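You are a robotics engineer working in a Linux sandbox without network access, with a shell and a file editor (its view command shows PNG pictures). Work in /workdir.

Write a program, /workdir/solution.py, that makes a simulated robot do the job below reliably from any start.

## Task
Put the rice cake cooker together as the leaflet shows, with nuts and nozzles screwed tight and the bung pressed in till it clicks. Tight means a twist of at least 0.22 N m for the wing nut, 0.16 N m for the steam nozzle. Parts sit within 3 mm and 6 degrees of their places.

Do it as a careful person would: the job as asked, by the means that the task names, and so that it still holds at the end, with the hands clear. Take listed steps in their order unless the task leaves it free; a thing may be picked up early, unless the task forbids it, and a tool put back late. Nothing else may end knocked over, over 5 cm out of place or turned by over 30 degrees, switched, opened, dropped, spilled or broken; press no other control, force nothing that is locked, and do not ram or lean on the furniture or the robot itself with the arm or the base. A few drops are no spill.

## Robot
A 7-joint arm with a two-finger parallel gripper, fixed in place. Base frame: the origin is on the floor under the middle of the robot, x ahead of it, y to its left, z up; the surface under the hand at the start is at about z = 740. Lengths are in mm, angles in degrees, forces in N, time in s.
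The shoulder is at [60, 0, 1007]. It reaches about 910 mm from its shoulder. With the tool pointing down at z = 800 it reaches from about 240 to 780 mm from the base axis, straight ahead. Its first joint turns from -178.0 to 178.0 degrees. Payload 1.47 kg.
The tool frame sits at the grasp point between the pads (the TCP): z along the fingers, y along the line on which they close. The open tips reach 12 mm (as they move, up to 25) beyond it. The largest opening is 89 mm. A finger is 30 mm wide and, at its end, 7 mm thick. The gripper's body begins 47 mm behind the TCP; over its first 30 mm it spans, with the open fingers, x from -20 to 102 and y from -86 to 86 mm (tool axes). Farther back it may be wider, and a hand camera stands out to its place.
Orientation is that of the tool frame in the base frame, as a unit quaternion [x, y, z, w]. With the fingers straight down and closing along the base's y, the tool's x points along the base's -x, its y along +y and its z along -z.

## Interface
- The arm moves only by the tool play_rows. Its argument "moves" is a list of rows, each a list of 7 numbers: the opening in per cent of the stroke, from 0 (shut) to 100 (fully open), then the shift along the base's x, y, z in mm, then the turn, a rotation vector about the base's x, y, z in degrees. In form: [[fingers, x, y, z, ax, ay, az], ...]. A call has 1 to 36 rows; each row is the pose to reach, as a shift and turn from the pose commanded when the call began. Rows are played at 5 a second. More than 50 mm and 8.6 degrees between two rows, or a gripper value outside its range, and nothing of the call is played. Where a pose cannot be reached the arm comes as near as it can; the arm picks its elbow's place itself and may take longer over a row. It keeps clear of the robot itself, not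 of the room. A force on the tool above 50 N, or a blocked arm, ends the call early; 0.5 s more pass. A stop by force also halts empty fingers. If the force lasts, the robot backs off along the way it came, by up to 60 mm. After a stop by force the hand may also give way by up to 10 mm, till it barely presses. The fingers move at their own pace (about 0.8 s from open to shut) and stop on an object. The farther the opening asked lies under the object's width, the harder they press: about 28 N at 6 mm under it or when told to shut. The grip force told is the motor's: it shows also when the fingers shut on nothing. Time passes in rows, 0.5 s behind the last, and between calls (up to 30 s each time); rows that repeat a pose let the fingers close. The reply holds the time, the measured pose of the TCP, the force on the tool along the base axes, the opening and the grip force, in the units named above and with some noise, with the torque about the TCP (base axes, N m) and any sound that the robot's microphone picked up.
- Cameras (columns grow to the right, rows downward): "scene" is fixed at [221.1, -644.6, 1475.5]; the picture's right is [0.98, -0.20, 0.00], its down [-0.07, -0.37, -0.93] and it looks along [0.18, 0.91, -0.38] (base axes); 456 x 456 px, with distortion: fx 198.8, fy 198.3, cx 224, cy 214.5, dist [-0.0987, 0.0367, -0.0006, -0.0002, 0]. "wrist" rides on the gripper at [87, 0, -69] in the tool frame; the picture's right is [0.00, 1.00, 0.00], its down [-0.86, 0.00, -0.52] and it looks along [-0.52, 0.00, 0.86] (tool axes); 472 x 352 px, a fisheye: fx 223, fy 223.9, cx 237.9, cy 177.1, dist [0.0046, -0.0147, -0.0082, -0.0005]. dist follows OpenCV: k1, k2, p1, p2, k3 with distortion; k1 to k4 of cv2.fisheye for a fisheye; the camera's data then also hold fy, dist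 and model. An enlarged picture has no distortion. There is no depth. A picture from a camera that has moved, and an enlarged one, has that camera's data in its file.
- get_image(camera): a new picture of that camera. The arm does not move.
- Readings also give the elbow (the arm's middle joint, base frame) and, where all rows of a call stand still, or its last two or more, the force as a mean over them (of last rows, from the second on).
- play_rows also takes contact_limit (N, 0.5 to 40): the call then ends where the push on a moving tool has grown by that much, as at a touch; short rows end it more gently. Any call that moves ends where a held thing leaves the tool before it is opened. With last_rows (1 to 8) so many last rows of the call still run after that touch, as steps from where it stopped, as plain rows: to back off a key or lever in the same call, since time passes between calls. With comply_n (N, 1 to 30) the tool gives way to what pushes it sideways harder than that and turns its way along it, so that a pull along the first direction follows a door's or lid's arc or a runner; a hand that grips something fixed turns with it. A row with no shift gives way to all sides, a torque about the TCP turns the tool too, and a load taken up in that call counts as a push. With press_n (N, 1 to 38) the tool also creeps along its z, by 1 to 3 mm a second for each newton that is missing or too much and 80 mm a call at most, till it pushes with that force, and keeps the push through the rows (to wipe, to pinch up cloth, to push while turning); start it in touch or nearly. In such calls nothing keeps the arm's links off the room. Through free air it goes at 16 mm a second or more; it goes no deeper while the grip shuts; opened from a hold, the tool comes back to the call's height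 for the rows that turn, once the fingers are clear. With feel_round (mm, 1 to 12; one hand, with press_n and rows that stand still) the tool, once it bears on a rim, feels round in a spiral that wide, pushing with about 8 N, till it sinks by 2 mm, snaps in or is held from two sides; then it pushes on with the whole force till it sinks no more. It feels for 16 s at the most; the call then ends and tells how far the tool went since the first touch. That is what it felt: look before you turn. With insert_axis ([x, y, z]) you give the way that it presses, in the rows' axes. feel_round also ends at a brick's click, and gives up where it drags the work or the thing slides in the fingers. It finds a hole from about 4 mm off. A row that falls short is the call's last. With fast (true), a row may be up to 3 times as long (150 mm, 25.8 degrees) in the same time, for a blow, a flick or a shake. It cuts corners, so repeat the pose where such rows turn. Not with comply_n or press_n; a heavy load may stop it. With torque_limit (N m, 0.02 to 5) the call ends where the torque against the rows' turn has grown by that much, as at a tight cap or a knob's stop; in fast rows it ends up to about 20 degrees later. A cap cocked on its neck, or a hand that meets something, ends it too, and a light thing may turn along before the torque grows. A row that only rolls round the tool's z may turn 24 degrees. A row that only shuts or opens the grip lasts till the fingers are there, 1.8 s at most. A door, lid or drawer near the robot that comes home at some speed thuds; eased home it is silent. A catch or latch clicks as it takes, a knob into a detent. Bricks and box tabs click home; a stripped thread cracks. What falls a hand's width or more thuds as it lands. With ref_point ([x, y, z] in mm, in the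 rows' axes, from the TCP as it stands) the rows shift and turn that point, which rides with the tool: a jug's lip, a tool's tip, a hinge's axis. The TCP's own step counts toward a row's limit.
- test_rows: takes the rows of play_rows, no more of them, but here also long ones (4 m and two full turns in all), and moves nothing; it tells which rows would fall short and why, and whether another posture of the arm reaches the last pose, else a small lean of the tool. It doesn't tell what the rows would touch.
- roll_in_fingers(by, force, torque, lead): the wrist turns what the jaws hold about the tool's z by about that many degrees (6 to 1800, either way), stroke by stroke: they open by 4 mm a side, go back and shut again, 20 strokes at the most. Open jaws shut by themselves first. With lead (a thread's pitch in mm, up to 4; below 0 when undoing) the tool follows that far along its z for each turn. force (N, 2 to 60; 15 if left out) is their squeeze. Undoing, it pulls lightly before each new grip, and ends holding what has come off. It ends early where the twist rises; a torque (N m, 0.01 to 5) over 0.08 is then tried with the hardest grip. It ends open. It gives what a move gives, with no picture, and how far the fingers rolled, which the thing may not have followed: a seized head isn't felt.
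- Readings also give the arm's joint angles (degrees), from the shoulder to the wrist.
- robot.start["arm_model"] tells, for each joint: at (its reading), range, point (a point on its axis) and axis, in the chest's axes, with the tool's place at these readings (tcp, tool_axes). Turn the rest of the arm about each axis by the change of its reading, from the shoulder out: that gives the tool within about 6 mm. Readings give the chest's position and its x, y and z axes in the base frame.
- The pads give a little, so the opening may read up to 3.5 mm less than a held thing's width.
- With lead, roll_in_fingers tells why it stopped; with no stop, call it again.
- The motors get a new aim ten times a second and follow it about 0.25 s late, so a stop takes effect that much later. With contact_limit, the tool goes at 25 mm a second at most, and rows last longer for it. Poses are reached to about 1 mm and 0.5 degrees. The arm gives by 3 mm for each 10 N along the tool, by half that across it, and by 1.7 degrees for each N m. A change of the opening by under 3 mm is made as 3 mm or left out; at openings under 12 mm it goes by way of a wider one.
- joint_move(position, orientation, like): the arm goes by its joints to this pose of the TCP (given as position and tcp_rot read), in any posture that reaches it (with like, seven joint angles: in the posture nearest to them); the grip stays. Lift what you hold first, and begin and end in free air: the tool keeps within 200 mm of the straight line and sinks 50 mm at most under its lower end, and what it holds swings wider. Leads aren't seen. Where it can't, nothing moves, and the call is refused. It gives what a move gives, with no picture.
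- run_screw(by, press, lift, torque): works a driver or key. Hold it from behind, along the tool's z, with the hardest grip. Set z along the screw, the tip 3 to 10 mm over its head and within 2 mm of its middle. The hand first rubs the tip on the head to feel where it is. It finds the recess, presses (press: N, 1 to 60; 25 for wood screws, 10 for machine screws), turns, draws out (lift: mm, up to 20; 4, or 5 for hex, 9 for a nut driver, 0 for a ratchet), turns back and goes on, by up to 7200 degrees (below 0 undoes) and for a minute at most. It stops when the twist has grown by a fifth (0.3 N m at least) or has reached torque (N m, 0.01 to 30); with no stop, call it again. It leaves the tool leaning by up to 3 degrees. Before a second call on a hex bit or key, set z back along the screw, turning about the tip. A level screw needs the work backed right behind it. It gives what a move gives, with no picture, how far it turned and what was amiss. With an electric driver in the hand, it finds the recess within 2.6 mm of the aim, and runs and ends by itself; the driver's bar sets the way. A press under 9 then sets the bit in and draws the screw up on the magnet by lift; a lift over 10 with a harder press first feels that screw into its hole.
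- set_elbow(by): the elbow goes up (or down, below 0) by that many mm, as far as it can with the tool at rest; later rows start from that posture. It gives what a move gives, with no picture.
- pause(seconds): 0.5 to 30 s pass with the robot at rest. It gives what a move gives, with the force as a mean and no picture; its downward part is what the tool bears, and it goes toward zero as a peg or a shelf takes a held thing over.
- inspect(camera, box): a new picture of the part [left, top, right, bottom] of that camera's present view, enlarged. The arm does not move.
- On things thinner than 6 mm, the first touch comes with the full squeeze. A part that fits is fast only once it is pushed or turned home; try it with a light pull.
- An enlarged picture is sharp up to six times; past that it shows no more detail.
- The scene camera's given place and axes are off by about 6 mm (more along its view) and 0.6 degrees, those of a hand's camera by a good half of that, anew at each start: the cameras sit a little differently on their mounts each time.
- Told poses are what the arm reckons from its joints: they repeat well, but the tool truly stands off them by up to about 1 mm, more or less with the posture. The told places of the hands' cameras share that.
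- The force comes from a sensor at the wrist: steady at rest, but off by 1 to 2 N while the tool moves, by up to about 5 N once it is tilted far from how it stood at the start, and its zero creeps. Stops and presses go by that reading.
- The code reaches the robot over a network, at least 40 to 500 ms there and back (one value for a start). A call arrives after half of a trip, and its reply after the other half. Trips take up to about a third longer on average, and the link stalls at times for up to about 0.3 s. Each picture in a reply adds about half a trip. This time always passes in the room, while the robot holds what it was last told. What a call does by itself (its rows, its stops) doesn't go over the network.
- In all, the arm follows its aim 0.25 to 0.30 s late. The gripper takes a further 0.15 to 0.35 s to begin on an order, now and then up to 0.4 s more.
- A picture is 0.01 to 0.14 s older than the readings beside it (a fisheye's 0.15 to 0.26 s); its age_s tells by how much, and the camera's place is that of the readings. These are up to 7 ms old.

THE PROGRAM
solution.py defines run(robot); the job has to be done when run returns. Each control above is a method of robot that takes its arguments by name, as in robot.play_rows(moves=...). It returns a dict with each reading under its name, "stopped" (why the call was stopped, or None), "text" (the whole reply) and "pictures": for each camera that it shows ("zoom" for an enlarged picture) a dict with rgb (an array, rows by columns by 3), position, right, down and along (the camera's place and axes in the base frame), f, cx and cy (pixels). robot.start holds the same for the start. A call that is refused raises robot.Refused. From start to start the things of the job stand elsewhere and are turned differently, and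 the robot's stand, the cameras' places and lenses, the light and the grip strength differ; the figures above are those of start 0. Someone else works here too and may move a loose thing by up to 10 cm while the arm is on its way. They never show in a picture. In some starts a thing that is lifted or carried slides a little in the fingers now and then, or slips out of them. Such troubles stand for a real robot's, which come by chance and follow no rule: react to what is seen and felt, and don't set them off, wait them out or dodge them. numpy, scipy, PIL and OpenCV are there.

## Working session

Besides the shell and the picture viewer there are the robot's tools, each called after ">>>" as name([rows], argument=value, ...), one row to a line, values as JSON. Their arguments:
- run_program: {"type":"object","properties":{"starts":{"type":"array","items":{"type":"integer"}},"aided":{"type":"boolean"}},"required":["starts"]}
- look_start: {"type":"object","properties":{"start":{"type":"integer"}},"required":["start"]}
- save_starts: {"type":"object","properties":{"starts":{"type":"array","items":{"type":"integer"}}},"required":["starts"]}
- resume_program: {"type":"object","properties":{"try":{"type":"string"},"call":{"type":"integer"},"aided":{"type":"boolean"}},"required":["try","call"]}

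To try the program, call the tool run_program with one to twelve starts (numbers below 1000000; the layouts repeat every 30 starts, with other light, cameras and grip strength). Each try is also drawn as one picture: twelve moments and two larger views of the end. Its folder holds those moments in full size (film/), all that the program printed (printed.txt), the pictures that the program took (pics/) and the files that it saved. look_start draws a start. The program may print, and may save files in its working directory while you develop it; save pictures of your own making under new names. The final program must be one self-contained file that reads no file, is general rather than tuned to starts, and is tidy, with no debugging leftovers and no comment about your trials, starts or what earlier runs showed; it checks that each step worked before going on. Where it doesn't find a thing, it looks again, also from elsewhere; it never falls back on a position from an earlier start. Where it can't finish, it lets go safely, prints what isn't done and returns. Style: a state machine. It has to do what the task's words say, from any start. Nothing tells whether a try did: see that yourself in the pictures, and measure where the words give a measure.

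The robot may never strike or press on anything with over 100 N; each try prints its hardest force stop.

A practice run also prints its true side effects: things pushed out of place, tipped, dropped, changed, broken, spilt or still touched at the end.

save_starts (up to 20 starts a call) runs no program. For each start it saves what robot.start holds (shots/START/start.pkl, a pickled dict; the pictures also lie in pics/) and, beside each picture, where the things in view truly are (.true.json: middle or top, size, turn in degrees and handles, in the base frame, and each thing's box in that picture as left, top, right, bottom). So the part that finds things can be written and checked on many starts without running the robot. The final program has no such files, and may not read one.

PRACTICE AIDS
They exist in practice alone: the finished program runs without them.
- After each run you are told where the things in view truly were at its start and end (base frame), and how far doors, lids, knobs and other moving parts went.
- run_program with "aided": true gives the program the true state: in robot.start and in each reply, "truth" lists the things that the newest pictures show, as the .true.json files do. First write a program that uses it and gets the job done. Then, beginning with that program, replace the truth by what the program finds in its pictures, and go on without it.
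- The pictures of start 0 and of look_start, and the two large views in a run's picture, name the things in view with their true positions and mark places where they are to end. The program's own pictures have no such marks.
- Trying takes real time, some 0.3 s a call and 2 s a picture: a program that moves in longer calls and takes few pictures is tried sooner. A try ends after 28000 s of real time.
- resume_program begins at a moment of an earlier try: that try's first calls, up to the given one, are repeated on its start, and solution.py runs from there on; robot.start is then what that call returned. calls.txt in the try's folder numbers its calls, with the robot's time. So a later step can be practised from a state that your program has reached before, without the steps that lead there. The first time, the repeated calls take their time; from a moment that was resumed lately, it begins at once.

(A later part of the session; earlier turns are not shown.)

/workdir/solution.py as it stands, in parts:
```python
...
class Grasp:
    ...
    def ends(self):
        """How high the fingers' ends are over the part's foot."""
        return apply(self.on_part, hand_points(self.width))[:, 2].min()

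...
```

>>> run_program(starts=[20,21,22,23,24,25,26,27,28,29])

```text
start 20: the program ran to its end; ended at 1626 s after 790 calls; force stops 0; side effects: none; picture: runs/061_start20/film.png
truly, at the start (base frame, mm): cooker drum middle [522.0, 70.0, 800.0], turned 1.0 degrees; splash plate middle [540.0, -208.0, 786.0], turned -97.0 degrees; sealing ring middle [334.0, -176.0, 744.0], turned -176.0 degrees; cooker lid middle [628.0, 364.0, 755.0], turned -46.0 degrees; bamboo tube middle [304.0, 179.0, 795.0], turned 29.0 degrees; bamboo tube middle [372.0, 299.0, 795.0], turned -178.0 degrees; bamboo tube middle [305.0, 250.0, 795.0], turned 54.0 degrees; wing nut middle [410.0, 223.0, 748.0], turned 120.0 degrees; wing nut middle [267.0, 64.0, 748.0], turned 178.0 degrees; steam nozzle middle [277.0, 302.0, 751.0], turned -6.0 degrees; steam nozzle middle [352.0, 421.0, 751.0], turned 167.0 degrees; steam nozzle middle [341.0, 14.0, 751.0], turned 9.0 degrees; filler bung middle [523.0, -321.0, 755.0], turned -167.0 degrees
truly, at the end (base frame, mm): cooker drum middle [510.0, 69.0, 800.0], turned -13.0 degrees; sealing ring middle [512.0, 68.0, 844.0], turned -118.0 degrees; cooker lid middle [512.0, 69.0, 863.0], turned -13.0 degrees; bamboo tube middle [561.0, 58.0, 940.0], turned -19.0 degrees; bamboo tube middle [512.0, 69.0, 940.0], turned 126.0 degrees; bamboo tube middle [463.0, 79.0, 940.0], turned -19.0 degrees; wing nut middle [491.0, -29.0, 863.0], turned -41.0 degrees; wing nut middle [535.0, 166.0, 863.0], turned 129.0 degrees; steam nozzle middle [561.0, 58.0, 891.0], turned -67.0 degrees; steam nozzle middle [512.0, 69.0, 891.0], turned -75.0 degrees; steam nozzle middle [464.0, 80.0, 891.0], turned -80.0 degrees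; filler bung middle [404.0, 93.0, 843.0], turned -145.0 degrees; cooker leaflet middle [766.0, -138.0, 873.0], turned -91.0 degrees
Trouble in transfer: the arm was stopped: stopped in row 2: the arm was blocked (forearm on something outside); the commanded pose is now the measured one
Trouble in put_aside: the part slipped out of the fingers
The cooker is together.

start 21: the program ran to its end; ended at 1627 s after 727 calls; force stops 0; side effects: none; picture: runs/061_start21/film.png
truly, at the start (base frame, mm): cooker drum middle [518.0, 47.0, 800.0], turned -93.0 degrees; splash plate middle [611.0, -167.0, 786.0], turned -88.0 degrees; sealing ring middle [382.0, -234.0, 744.0], turned -47.0 degrees; cooker lid middle [588.0, 301.0, 755.0], turned -89.0 degrees; bamboo tube middle [306.0, -26.0, 795.0], turned 87.0 degrees; bamboo tube middle [374.0, 424.0, 795.0], turned 111.0 degrees; bamboo tube middle [403.0, 356.0, 795.0], turned 126.0 degrees; wing nut middle [377.0, 230.0, 748.0], turned 36.0 degrees; wing nut middle [357.0, 167.0, 748.0], turned -3.0 degrees; steam nozzle middle [312.0, 64.0, 751.0], turned 130.0 degrees; steam nozzle middle [409.0, 288.0, 751.0], turned -144.0 degrees; steam nozzle middle [362.0, -56.0, 751.0], turned -54.0 degrees; filler bung middle [599.0, -307.0, 755.0], turned -99.0 degrees
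truly, at the end (base frame, mm): cooker drum middle [518.0, 52.0, 800.0], turned -102.0 degrees; sealing ring middle [517.0, 50.0, 844.0], turned -15.0 degrees; cooker lid middle [518.0, 50.0, 863.0], turned -102.0 degrees; bamboo tube middle [508.0, 1.0, 940.0], turned 46.0 degrees; bamboo tube middle [528.0, 99.0, 940.0], turned 149.0 degrees; bamboo tube middle [518.0, 49.0, 940.0], turned 129.0 degrees; wing nut middle [420.0, 70.0, 863.0], turned -26.0 degrees; wing nut middle [616.0, 29.0, 863.0], turned -62.0 degrees; steam nozzle middle [508.0, 1.0, 891.0], turned -96.0 degrees; steam nozzle middle [528.0, 99.0, 891.0], turned 121.0 degrees; steam nozzle middle [518.0, 50.0, 891.0], turned -82.0 degrees; filler bung middle [541.0, 159.0, 843.0], turned 8.0 degrees
Trouble in transfer: the part slipped out of the fingers
Trouble in carry: the part slipped out of the fingers
The cooker is together.

start 22: the program ran to its end; ended at 1471 s after 711 calls; force stops 0; side effects: none; picture: runs/061_start22/film.png
truly, at the start (base frame, mm): cooker drum middle [449.0, 359.0, 800.0], turned -131.0 degrees; splash plate middle [655.0, 239.0, 786.0], turned -59.0 degrees; sealing ring middle [550.0, 44.0, 744.0], turned -101.0 degrees; cooker lid middle [252.0, 575.0, 755.0], turned -130.0 degrees; bamboo tube middle [343.0, 227.0, 795.0], turned -73.0 degrees; bamboo tube middle [65.0, 448.0, 795.0], turned -22.0 degrees; bamboo tube middle [276.0, 259.0, 795.0], turned -143.0 degrees; wing nut middle [191.0, 350.0, 748.0], turned -90.0 degrees; wing nut middle [406.0, 137.0, 748.0], turned 90.0 degrees; steam nozzle middle [131.0, 432.0, 751.0], turned -160.0 degrees; steam nozzle middle [325.0, 156.0, 751.0], turned -164.0 degrees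; steam nozzle middle [214.0, 280.0, 751.0], turned -178.0 degrees; filler bung middle [745.0, 101.0, 755.0], turned 28.0 degrees
truly, at the end (base frame, mm): cooker drum middle [449.0, 359.0, 800.0], turned -145.0 degrees; sealing ring middle [447.0, 358.0, 844.0], turned -109.0 degrees; cooker lid middle [447.0, 357.0, 863.0], turned -145.0 degrees; bamboo tube middle [488.0, 386.0, 940.0], turned -122.0 degrees; bamboo tube middle [406.0, 329.0, 940.0], turned -77.0 degrees; bamboo tube middle [446.0, 358.0, 940.0], turned -113.0 degrees; wing nut middle [504.0, 276.0, 863.0], turned -24.0 degrees; wing nut middle [389.0, 439.0, 863.0], turned 17.0 degrees; steam nozzle middle [405.0, 329.0, 891.0], turned -69.0 degrees; steam nozzle middle [488.0, 386.0, 891.0], turned -70.0 degrees; steam nozzle middle [447.0, 357.0, 891.0], turned 86.0 degrees; filler bung middle [538.0, 422.0, 843.0], turned 55.0 degrees
Trouble in carry: the part slipped out of the fingers
The cooker is together.

start 23: the program ran to its end; ended at 1498 s after 719 calls; force stops 0; side effects: none; picture: runs/061_start23/film.png
truly, at the start (base frame, mm): cooker drum middle [586.0, 35.0, 800.0], turned 91.0 degrees; splash plate middle [612.0, -174.0, 786.0], turned -90.0 degrees; sealing ring middle [408.0, -300.0, 744.0], turned 163.0 degrees; cooker lid middle [647.0, 409.0, 755.0], turned -5.0 degrees; bamboo tube middle [405.0, 202.0, 795.0], turned -27.0 degrees; bamboo tube middle [536.0, 200.0, 795.0], turned 89.0 degrees; bamboo tube middle [388.0, 345.0, 795.0], turned 23.0 degrees; wing nut middle [402.0, 501.0, 748.0], turned -90.0 degrees; wing nut middle [323.0, 160.0, 748.0], turned -89.0 degrees; steam nozzle middle [406.0, 132.0, 751.0],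 turned 131.0 degrees; steam nozzle middle [401.0, -66.0, 751.0], turned 130.0 degrees; steam nozzle middle [348.0, 269.0, 751.0], turned 41.0 degrees; filler bung middle [589.0, -305.0, 755.0], turned 84.0 degrees
truly, at the end (base frame, mm): cooker drum middle [587.0, 33.0, 800.0], turned 80.0 degrees; sealing ring middle [587.0, 35.0, 844.0], turned -162.0 degrees; cooker lid middle [587.0, 35.0, 863.0], turned -100.0 degrees; bamboo tube middle [595.0, 84.0, 940.0], turned 23.0 degrees; bamboo tube middle [579.0, -14.0, 940.0], turned -169.0 degrees; bamboo tube middle [587.0, 35.0, 940.0], turned 57.0 degrees; wing nut middle [489.0, 52.0, 863.0], turned -51.0 degrees; wing nut middle [686.0, 19.0, 863.0], turned 155.0 degrees; steam nozzle middle [595.0, 85.0, 891.0], turned -95.0 degrees; steam nozzle middle [579.0, -14.0, 891.0], turned -89.0 degrees; steam nozzle middle [587.0, 35.0, 891.0], turned -13.0 degrees; filler bung middle [569.0, -75.0, 843.0], turned -166.0 degrees; cooker leaflet middle [833.0, -274.0, 873.0], turned -89.0 degrees
Trouble in transfer: the part slipped out of the fingers
The cooker is together.

start 24: the program ran to its end; ended at 1482 s after 657 calls; force stops 0; side effects: none; picture: runs/061_start24/film.png
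truly, at the start (base frame, mm): cooker drum middle [557.0, 35.0, 800.0], turned -90.0 degrees; splash plate middle [626.0, -173.0, 786.0], turned -88.0 degrees; sealing ring middle [455.0, -195.0, 744.0], turned -90.0 degrees; cooker lid middle [611.0, 309.0, 755.0], turned -90.0 degrees; bamboo tube middle [431.0, 335.0, 795.0], turned -12.0 degrees; bamboo tube middle [463.0, 273.0, 795.0], turned 169.0 degrees; bamboo tube middle [358.0, 332.0, 795.0], turned -170.0 degrees; wing nut middle [586.0, 480.0, 748.0], turned -128.0 degrees; wing nut middle [398.0, 12.0, 748.0], turned 58.0 degrees; steam nozzle middle [366.0, 444.0, 751.0], turned 124.0 degrees; steam nozzle middle [329.0, -179.0, 751.0], turned -133.0 degrees; steam nozzle middle [429.0, 201.0, 751.0], turned 124.0 degrees; filler bung middle [578.0, -311.0, 755.0], turned 138.0 degrees
truly, at the end (base frame, mm): cooker drum middle [559.0, 36.0, 800.0], turned -98.0 degrees; sealing ring middle [559.0, 34.0, 844.0], turned -69.0 degrees; cooker lid middle [559.0, 33.0, 863.0], turned -98.0 degrees; bamboo tube middle [552.0, -17.0, 940.0], turned 28.0 degrees; bamboo tube middle [559.0, 32.0, 940.0], turned 172.0 degrees; bamboo tube middle [566.0, 81.0, 940.0], turned -121.0 degrees; wing nut middle [460.0, 47.0, 863.0], turned 159.0 degrees; wing nut middle [658.0, 18.0, 863.0], turned 109.0 degrees; steam nozzle middle [567.0, 82.0, 891.0], turned -97.0 degrees; steam nozzle middle [559.0, 33.0, 891.0], turned -102.0 degrees; steam nozzle middle [552.0, -17.0, 891.0], turned -103.0 degrees; filler bung middle [575.0, 144.0, 843.0], turned -109.0 degrees
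The cooker is together.

start 25: the program ran to its end; ended at 2210 s after 960 calls; force stops 0; side effects: none; picture: runs/061_start25/film.png
truly, at the start (base frame, mm): cooker drum middle [484.0, 35.0, 800.0], turned 88.0 degrees; splash plate middle [539.0, -230.0, 786.0], turned 54.0 degrees; sealing ring middle [304.0, -237.0, 744.0], turned -41.0 degrees; cooker lid middle [624.0, 342.0, 755.0], turned -84.0 degrees; bamboo tube middle [331.0, 392.0, 795.0], turned 133.0 degrees; bamboo tube middle [282.0, 131.0, 795.0], turned 68.0 degrees; bamboo tube middle [412.0, 215.0, 795.0], turned 158.0 degrees; wing nut middle [349.0, 214.0, 748.0], turned 95.0 degrees; wing nut middle [311.0, 10.0, 748.0], turned -175.0 degrees; steam nozzle middle [459.0, 364.0, 751.0], turned 75.0 degrees; steam nozzle middle [310.0, 60.0, 751.0], turned -154.0 degrees; steam nozzle middle [254.0, -7.0, 751.0], turned 21.0 degrees; filler bung middle [500.0, -351.0, 755.0], turned -2.0 degrees
truly, at the end (base frame, mm): cooker drum middle [483.0, 32.0, 800.0], turned 82.0 degrees; sealing ring middle [484.0, 35.0, 844.0], turned 2.0 degrees; cooker lid middle [484.0, 35.0, 863.0], turned -98.0 degrees; bamboo tube middle [476.0, -15.0, 940.0], turned 160.0 degrees; bamboo tube middle [491.0, 84.0, 940.0], turned 10.0 degrees; bamboo tube middle [483.0, 35.0, 940.0], turned -151.0 degrees; wing nut middle [583.0, 20.0, 863.0], turned 158.0 degrees; wing nut middle [385.0, 49.0, 863.0], turned -44.0 degrees; steam nozzle middle [484.0, 35.0, 891.0], turned 22.0 degrees; steam nozzle middle [491.0, 84.0, 891.0], turned 173.0 degrees; steam nozzle middle [476.0, -14.0, 891.0], turned -87.0 degrees; filler bung middle [467.0, -76.0, 843.0], turned -61.0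 degrees
Trouble in transfer: the part slipped out of the fingers
Trouble in transfer: the part slipped out of the fingers
Trouble in carry: the part slipped out of the fingers
Trouble in transfer: the part slipped out of the fingers
The cooker is together.

start 26: the program ran to its end; ended at 1492 s after 667 calls; force stops 0; side effects: none; picture: runs/061_start26/film.png
truly, at the start (base frame, mm): cooker drum middle [562.0, -28.0, 800.0], turned -172.0 degrees; splash plate middle [615.0, -268.0, 786.0], turned -102.0 degrees; sealing ring middle [402.0, -351.0, 744.0], turned 94.0 degrees; cooker lid middle [579.0, 238.0, 755.0], turned -95.0 degrees; bamboo tube middle [325.0, 61.0, 795.0], turned -126.0 degrees; bamboo tube middle [303.0, 252.0, 795.0], turned 6.0 degrees; bamboo tube middle [371.0, -37.0, 795.0], turned -36.0 degrees; wing nut middle [392.0, 300.0, 748.0], turned -95.0 degrees; wing nut middle [556.0, -456.0, 748.0], turned 27.0 degrees; steam nozzle middle [306.0, -48.0, 751.0], turned -139.0 degrees; steam nozzle middle [361.0, -222.0, 751.0], turned 158.0 degrees; steam nozzle middle [411.0, 198.0, 751.0], turned 160.0 degrees; filler bung middle [661.0, -418.0, 755.0], turned 128.0 degrees
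truly, at the end (base frame, mm): cooker drum middle [562.0, -25.0, 800.0], turned 180.0 degrees; sealing ring middle [560.0, -24.0, 844.0], turned 98.0 degrees; cooker lid middle [559.0, -24.0, 863.0], turned 179.0 degrees; bamboo tube middle [509.0, -23.0, 940.0], turned 131.0 degrees; bamboo tube middle [559.0, -24.0, 940.0], turned -40.0 degrees; bamboo tube middle [609.0, -25.0, 940.0], turned -14.0 degrees; wing nut middle [560.0, 75.0, 863.0], turned -21.0 degrees; wing nut middle [558.0, -125.0, 863.0], turned -71.0 degrees; steam nozzle middle [509.0, -24.0, 891.0], turned -76.0 degrees; steam nozzle middle [559.0, -24.0, 891.0], turned -113.0 degrees; steam nozzle middle [609.0, -25.0, 891.0], turned -78.0 degrees; filler bung middle [671.0, -26.0, 843.0], turned 164.0 degrees; cooker leaflet middle [835.0, -309.0, 873.0], turned -87.0 degrees
The cooker is together.

start 27: the program ran to its end; ended at 1893 s after 945 calls; force stops 0; side effects: none; picture: runs/061_start27/film.png
truly, at the start (base frame, mm): cooker drum middle [415.0, 490.0, 800.0], turned -45.0 degrees; splash plate middle [762.0, 332.0, 786.0], turned 116.0 degrees; sealing ring middle [604.0, 173.0, 744.0], turned 111.0 degrees; cooker lid middle [284.0, 776.0, 755.0], turned 64.0 degrees; bamboo tube middle [139.0, 644.0, 795.0], turned -106.0 degrees; bamboo tube middle [234.0, 433.0, 795.0], turned 29.0 degrees; bamboo tube middle [90.0, 700.0, 795.0], turned -172.0 degrees; wing nut middle [307.0, 352.0, 748.0], turned -15.0 degrees; wing nut middle [460.0, 244.0, 748.0], turned -84.0 degrees; steam nozzle middle [608.0, 424.0, 751.0], turned -37.0 degrees; steam nozzle middle [278.0, 404.0, 751.0], turned -135.0 degrees; steam nozzle middle [200.0,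 570.0, 751.0], turned 171.0 degrees; filler bung middle [635.0, 376.0, 755.0], turned 168.0 degrees
truly, at the end (base frame, mm): cooker drum middle [412.0, 458.0, 800.0], turned -46.0 degrees; sealing ring middle [414.0, 457.0, 844.0], turned 153.0 degrees; cooker lid middle [414.0, 455.0, 863.0], turned 134.0 degrees; bamboo tube middle [414.0, 455.0, 940.0], turned -70.0 degrees; bamboo tube middle [380.0, 492.0, 940.0], turned 97.0 degrees; bamboo tube middle [449.0, 419.0, 940.0], turned -126.0 degrees; wing nut middle [486.0, 525.0, 863.0], turned 153.0 degrees; wing nut middle [342.0, 386.0, 863.0], turned -149.0 degrees; steam nozzle middle [414.0, 455.0, 891.0], turned 9.0 degrees; steam nozzle middle [449.0, 419.0, 891.0], turned -61.0 degrees; steam nozzle middle [380.0, 491.0, 891.0], turned -49.0 degrees; filler bung middle [336.0, 536.0, 843.0], turned -92.0 degrees
Trouble in pick: the sealing ring is not where it was
Trouble in carry: the part slipped out of the fingers
Trouble in transfer: the part slipped out of the fingers
The cooker is together.

start 28: the program ran to its end; ended at 1751 s after 756 calls; force stops 0; side effects: none; picture: runs/061_start28/film.png
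truly, at the start (base frame, mm): cooker drum middle [398.0, 387.0, 800.0], turned -49.0 degrees; splash plate middle [628.0, 298.0, 786.0], turned -51.0 degrees; sealing ring middle [509.0, 135.0, 744.0], turned -45.0 degrees; cooker lid middle [356.0, 686.0, 755.0], turned -47.0 degrees; bamboo tube middle [121.0, 406.0, 795.0], turned -97.0 degrees; bamboo tube middle [163.0, 509.0, 795.0], turned 173.0 degrees; bamboo tube middle [99.0, 678.0, 795.0], turned -141.0 degrees; wing nut middle [79.0, 514.0, 748.0], turned 4.0 degrees; wing nut middle [632.0, 29.0, 748.0], turned -149.0 degrees; steam nozzle middle [193.0, 459.0, 751.0], turned -152.0 degrees; steam nozzle middle [209.0, 310.0, 751.0], turned 172.0 degrees; steam nozzle middle [289.0, 282.0, 751.0], turned 146.0 degrees; filler bung middle [708.0, 75.0, 755.0], turned -157.0 degrees
truly, at the end (base frame, mm): cooker drum middle [395.0, 384.0, 800.0], turned -58.0 degrees; sealing ring middle [396.0, 382.0, 844.0], turned -23.0 degrees; cooker lid middle [396.0, 381.0, 863.0], turned -58.0 degrees; bamboo tube middle [369.0, 423.0, 940.0], turned -57.0 degrees; bamboo tube middle [423.0, 338.0, 940.0], turned -138.0 degrees; bamboo tube middle [396.0, 381.0, 940.0], turned -105.0 degrees; wing nut middle [481.0, 435.0, 863.0], turned -6.0 degrees; wing nut middle [311.0, 328.0, 863.0], turned 22.0 degrees; steam nozzle middle [396.0, 381.0, 891.0], turned -5.0 degrees; steam nozzle middle [369.0, 424.0, 891.0], turned -55.0 degrees; steam nozzle middle [422.0, 339.0, 891.0], turned -61.0 degrees; filler bung middle [336.0, 476.0, 843.0], turned -42.0 degrees
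Trouble in pick: the part slipped out of the fingers
The cooker is together.

start 29: the program ran to its end; ended at 1655 s after 764 calls; force stops 1, the hardest at 50 N; side effects: none; picture: runs/061_start29/film.png
truly, at the start (base frame, mm): cooker drum middle [486.0, 348.0, 800.0], turned -45.0 degrees; splash plate middle [708.0, 249.0, 786.0], turned -111.0 degrees; sealing ring middle [627.0, 51.0, 744.0], turned -129.0 degrees; cooker lid middle [306.0, 579.0, 755.0], turned -155.0 degrees; bamboo tube middle [275.0, 300.0, 795.0], turned -118.0 degrees; bamboo tube middle [184.0, 411.0, 795.0], turned -45.0 degrees; bamboo tube middle [208.0, 457.0, 795.0], turned -47.0 degrees; wing nut middle [112.0, 539.0, 748.0], turned -13.0 degrees; wing nut middle [568.0, 539.0, 748.0], turned 137.0 degrees; steam nozzle middle [332.0, 260.0, 751.0], turned -78.0 degrees; steam nozzle middle [270.0, 383.0, 751.0], turned -161.0 degrees; steam nozzle middle [399.0, 224.0, 751.0], turned 26.0 degrees; filler bung middle [785.0, 141.0, 755.0], turned 44.0 degrees
truly, at the end (base frame, mm): cooker drum middle [481.0, 347.0, 800.0], turned -63.0 degrees; cooker lid middle [482.0, 345.0, 863.0], turned 117.0 degrees; bamboo tube middle [505.0, 300.0, 940.0], turned -56.0 degrees; bamboo tube middle [459.0, 389.0, 940.0], turned -1.0 degrees; bamboo tube middle [483.0, 344.0, 940.0], turned -1.0 degrees; wing nut middle [393.0, 299.0, 863.0], turned 179.0 degrees; wing nut middle [571.0, 390.0, 863.0], turned 160.0 degrees; steam nozzle middle [459.0, 389.0, 891.0], turned -33.0 degrees; steam nozzle middle [505.0, 300.0, 891.0], turned -41.0 degrees; steam nozzle middle [482.0, 345.0, 891.0], turned -47.0 degrees; filler bung middle [431.0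, 444.0, 843.0], turned 151.0 degrees
Trouble in pick: the wing nut is not where it was
The cooker is together.
```

```bash
cd /workdir; cmp solution.py runs/061_start20/solution.py && echo same as tested; python3 - <<'E'
import cv2,numpy as np
ims=[]
for s in range(20,30):
    im=cv2.imread(f'/workdir/runs/061_start{s}/film.png'); a=im[600:1000,690:1230]; a=cv2.resize(a,(405,300)); cv2.putText(a,str(s),(4,20),0,0.7,(255,255,255),2); ims.append(a)
ims+= [np.zeros_like(ims[0])]*2
cv2.imwrite('/workdir/tmp/ends.png',np.vstack([np.hstack(ims[k:k+4]) for k in (0,4,8)]))
E
ls runs/061_start20/film | head -20; awk '{printf "%s:%s:%s ", $1,$2,substr($4,1,2)}' runs/061_start20/calls.txt | tr ' ' '\n' | sed -n '120,330p' | tr '\n' ' '
```

```text
same as tested
00_0s.png
01_47s.png
02_101s.png
03_172s.png
04_243s.png
05_370s.png
06_530s.png
07_769s.png
08_919s.png
09_1172s.png
10_1390s.png
11_1626s.png
120:192.6:pa 121:192.7:in 122:195.9:jo 123:197.0:pa 124:197.1:in 125:199.7:pl 126:201.7:jo 127:202.8:pa 128:202.9:in 129:204.3:pl 130:205.4:pa 131:205.5:in 132:206.5:pl 133:209.0:pl 134:210.5:pl 135:211.5:pl 136:216.3:pl 137:217.4:pa 138:217.5:in 139:219.2:pl 140:221.4:pl 141:224.3:pl 142:225.6:pl 143:226.8:pl 144:228.1:pl 145:230.2:jo 146:231.3:pa 147:231.4:in 148:234.6:jo 149:235.7:pa 150:235.8:in 151:239.8:pl 152:242.9:jo 153:244.0:jo 154:245.1:pa 155:245.2:in 156:247.7:pl 157:248.5:jo 158:249.6:pa 159:249.7:in 160:252.0:pl 161:253.1:pa 162:253.3:in 163:256.0:pl 164:257.3:pl 165:258.2:jo 166:259.3:pa 167:259.4:in 168:261.8:pl 169:262.7:jo 170:263.8:pa 171:263.9:in 172:266.1:pl 173:267.2:pa 174:267.3:in 175:269.9:pl 176:271.1:pl 177:275.6:jo 178:276.6:jo 179:277.8:pa 180:277.9:in 181:279.2:pl 182:280.4:pa 183:280.4:in 184:281.5:pl 185:284.3:pl 186:285.2:pl 187:286.8:pl 188:287.9:pl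 189:292.9:pl 190:294.0:pl 191:295.0:pl 192:297.6:pl 193:299.1:pl 194:300.8:pl 195:301.9:pl 196:305.8:jo 197:306.9:pa 198:307.0:in 199:309.6:pl 200:310.7:pa 201:311.0:in 202:313.3:pl 203:316.1:pl 204:317.0:pl 205:319.2:pl 206:320.3:pl 207:321.3:pl 208:322.8:pl 209:327.6:pl 210:328.8:pl 211:331.2:pl 212:332.6:pl 213:333.9:pl 214:335.8:pl 215:338.0:jo 216:339.1:pa 217:339.2:in 218:341.6:jo 219:342.7:pa 220:342.8:in 221:344.2:jo 222:345.3:pa 223:345.4:in 224:348.9:jo 225:350.0:pa 226:350.1:in 227:351.6:jo 228:352.7:pa 229:352.8:in 230:355.1:jo 231:356.2:pa 232:356.4:in 233:357.9:jo 234:359.0:pa 235:359.1:in 236:360.7:jo 237:361.8:pa 238:361.9:in 239:366.3:pl 240:368.2:jo 241:370.2:jo 242:371.3:pa 243:371.4:in 244:373.8:jo 245:374.9:pa 246:375.1:in 247:379.1:jo 248:380.2:pa 249:380.3:in 250:382.6:jo 251:383.7:pa 252:383.8:in 253:399.2:jo 254:400.3:pa 255:400.4:in 256:403.5:pl 257:404.9:jo 258:405.9:pa 259:406.1:in 260:408.2:pl 261:409.4:pa 262:409.5:in 263:411.4:pl 264:413.5:pl 265:415.2:pl 266:416.4:pl 267:421.2:pl 268:423.2:pl 269:424.3:pa 270:424.4:in 271:426.3:pl 272:428.5:pl 273:430.6:pl 274:434.2:pl 275:436.1:pl 276:436.9:pl 277:441.8:pl 278:444.2:pl 279:449.7:pl 280:453.3:pl 281:458.5:pl 282:462.2:pl 283:467.4:pl 284:470.3:pl 285:475.3:pl 286:477.7:pl 287:482.5:pl 288:485.8:pl 289:490.3:pl 290:493.2:pl 291:498.4:pl 292:501.7:pl 293:507.3:pl 294:510.6:pl 295:512.3:pl 296:513.5:pl 297:515.0:pl 298:518.7:jo 299:519.9:pa 300:520.0:in 301:523.1:jo 302:524.2:pa 303:524.3:in 304:529.8:pl 305:532.0:jo 306:533.2:pa 307:533.3:in 308:535.7:pl 309:536.8:pa 310:536.9:in 311:539.7:pl 312:542.5:pl 313:543.4:pl 314:545.4:pl 315:546.5:pl 316:547.9:pl 317:553.2:pl 318:555.1:pl 319:556.7:se 320:557.6:pl 321:560.1:pl 322:561.4:pl 323:563.2:pl 324:564.8:pl 325:569.1:jo 326:570.2:pa 327:570.3:in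 328:572.9:pl 329:574.0:pa 330:574.2:in 
```

View /workdir/tmp/ends.png

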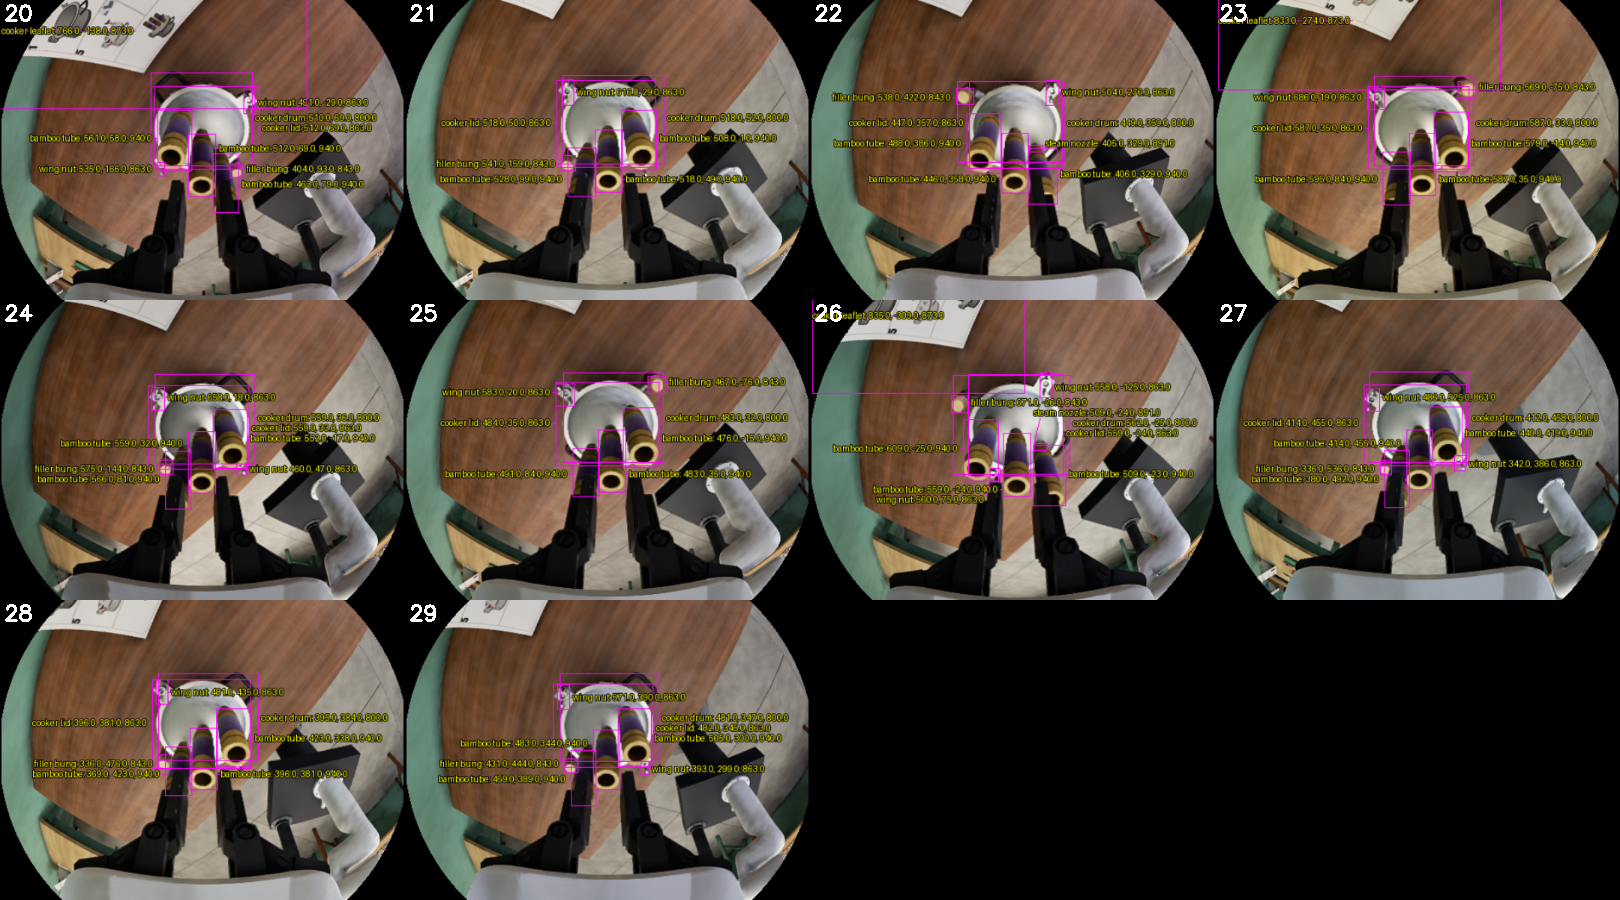

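View /workdir/runs/061_start20/film.png

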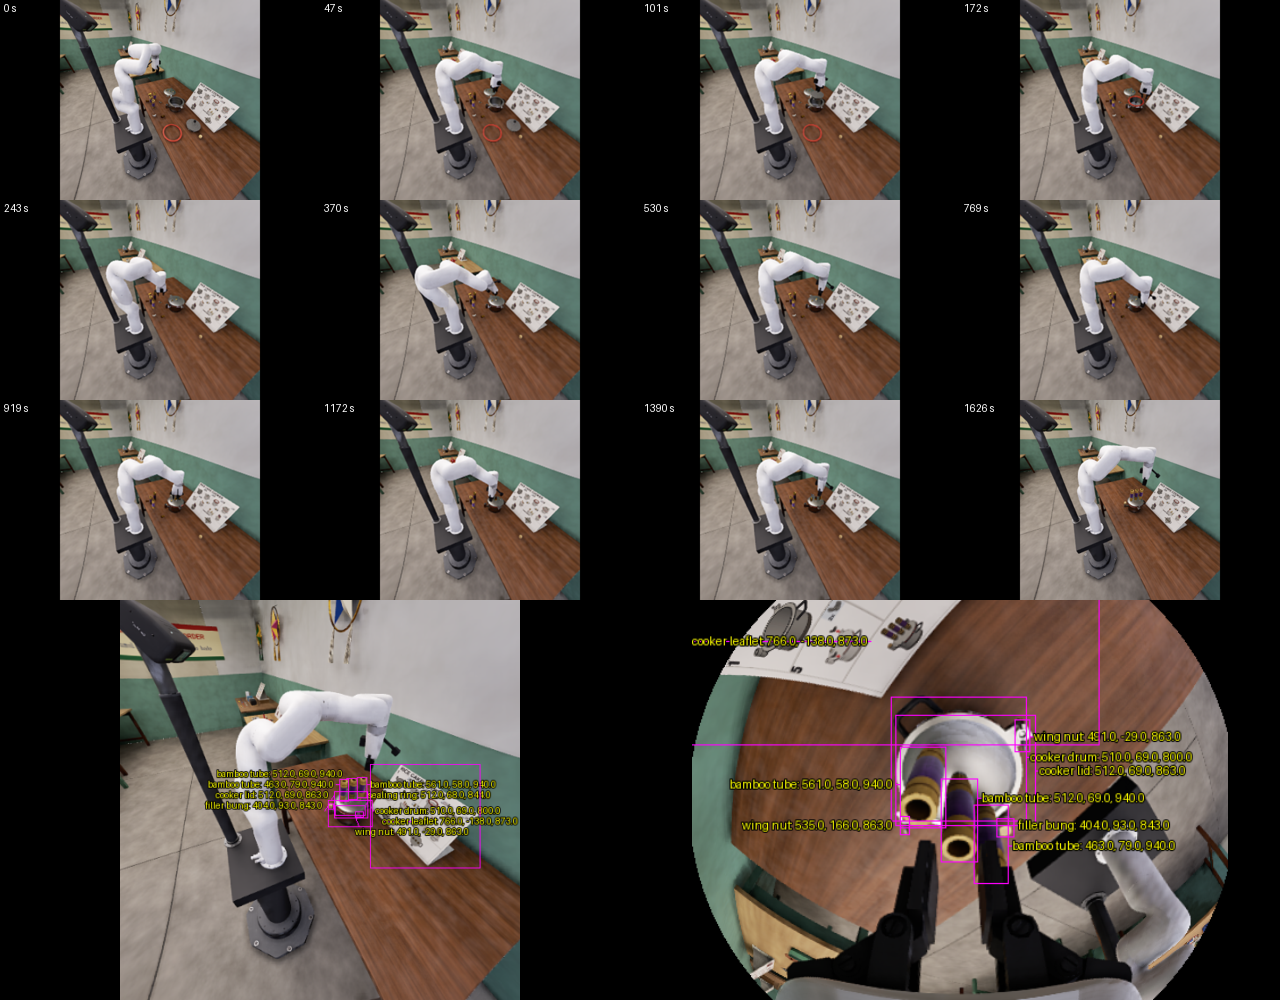

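```bash
cd /workdir && cmp solution.py tmp/final_058.py && echo identical && python -m py_compile solution.py && wc -l solution.py && grep -n -E "open\(|pickle|truth|imwrite|\.save\(|np\.load" solution.py | head
```

```text
identical
2255 solution.py
1060:    def open(self, opening):
1734:        self.arm.open(STROKE)
1837:        self.arm.open(self.plan.grasp.opening)
1849:        self.arm.open(self.plan.grasp.opening + 4)
1868:        self.arm.open(STROKE)
1898:        self.arm.open(20)
1946:        self.arm.open(20)
1987:        self.arm.open(grasp.opening)
2067:        self.arm.open(grasp.opening)
2080:        arm.open(self.plan.grasp.opening)
```

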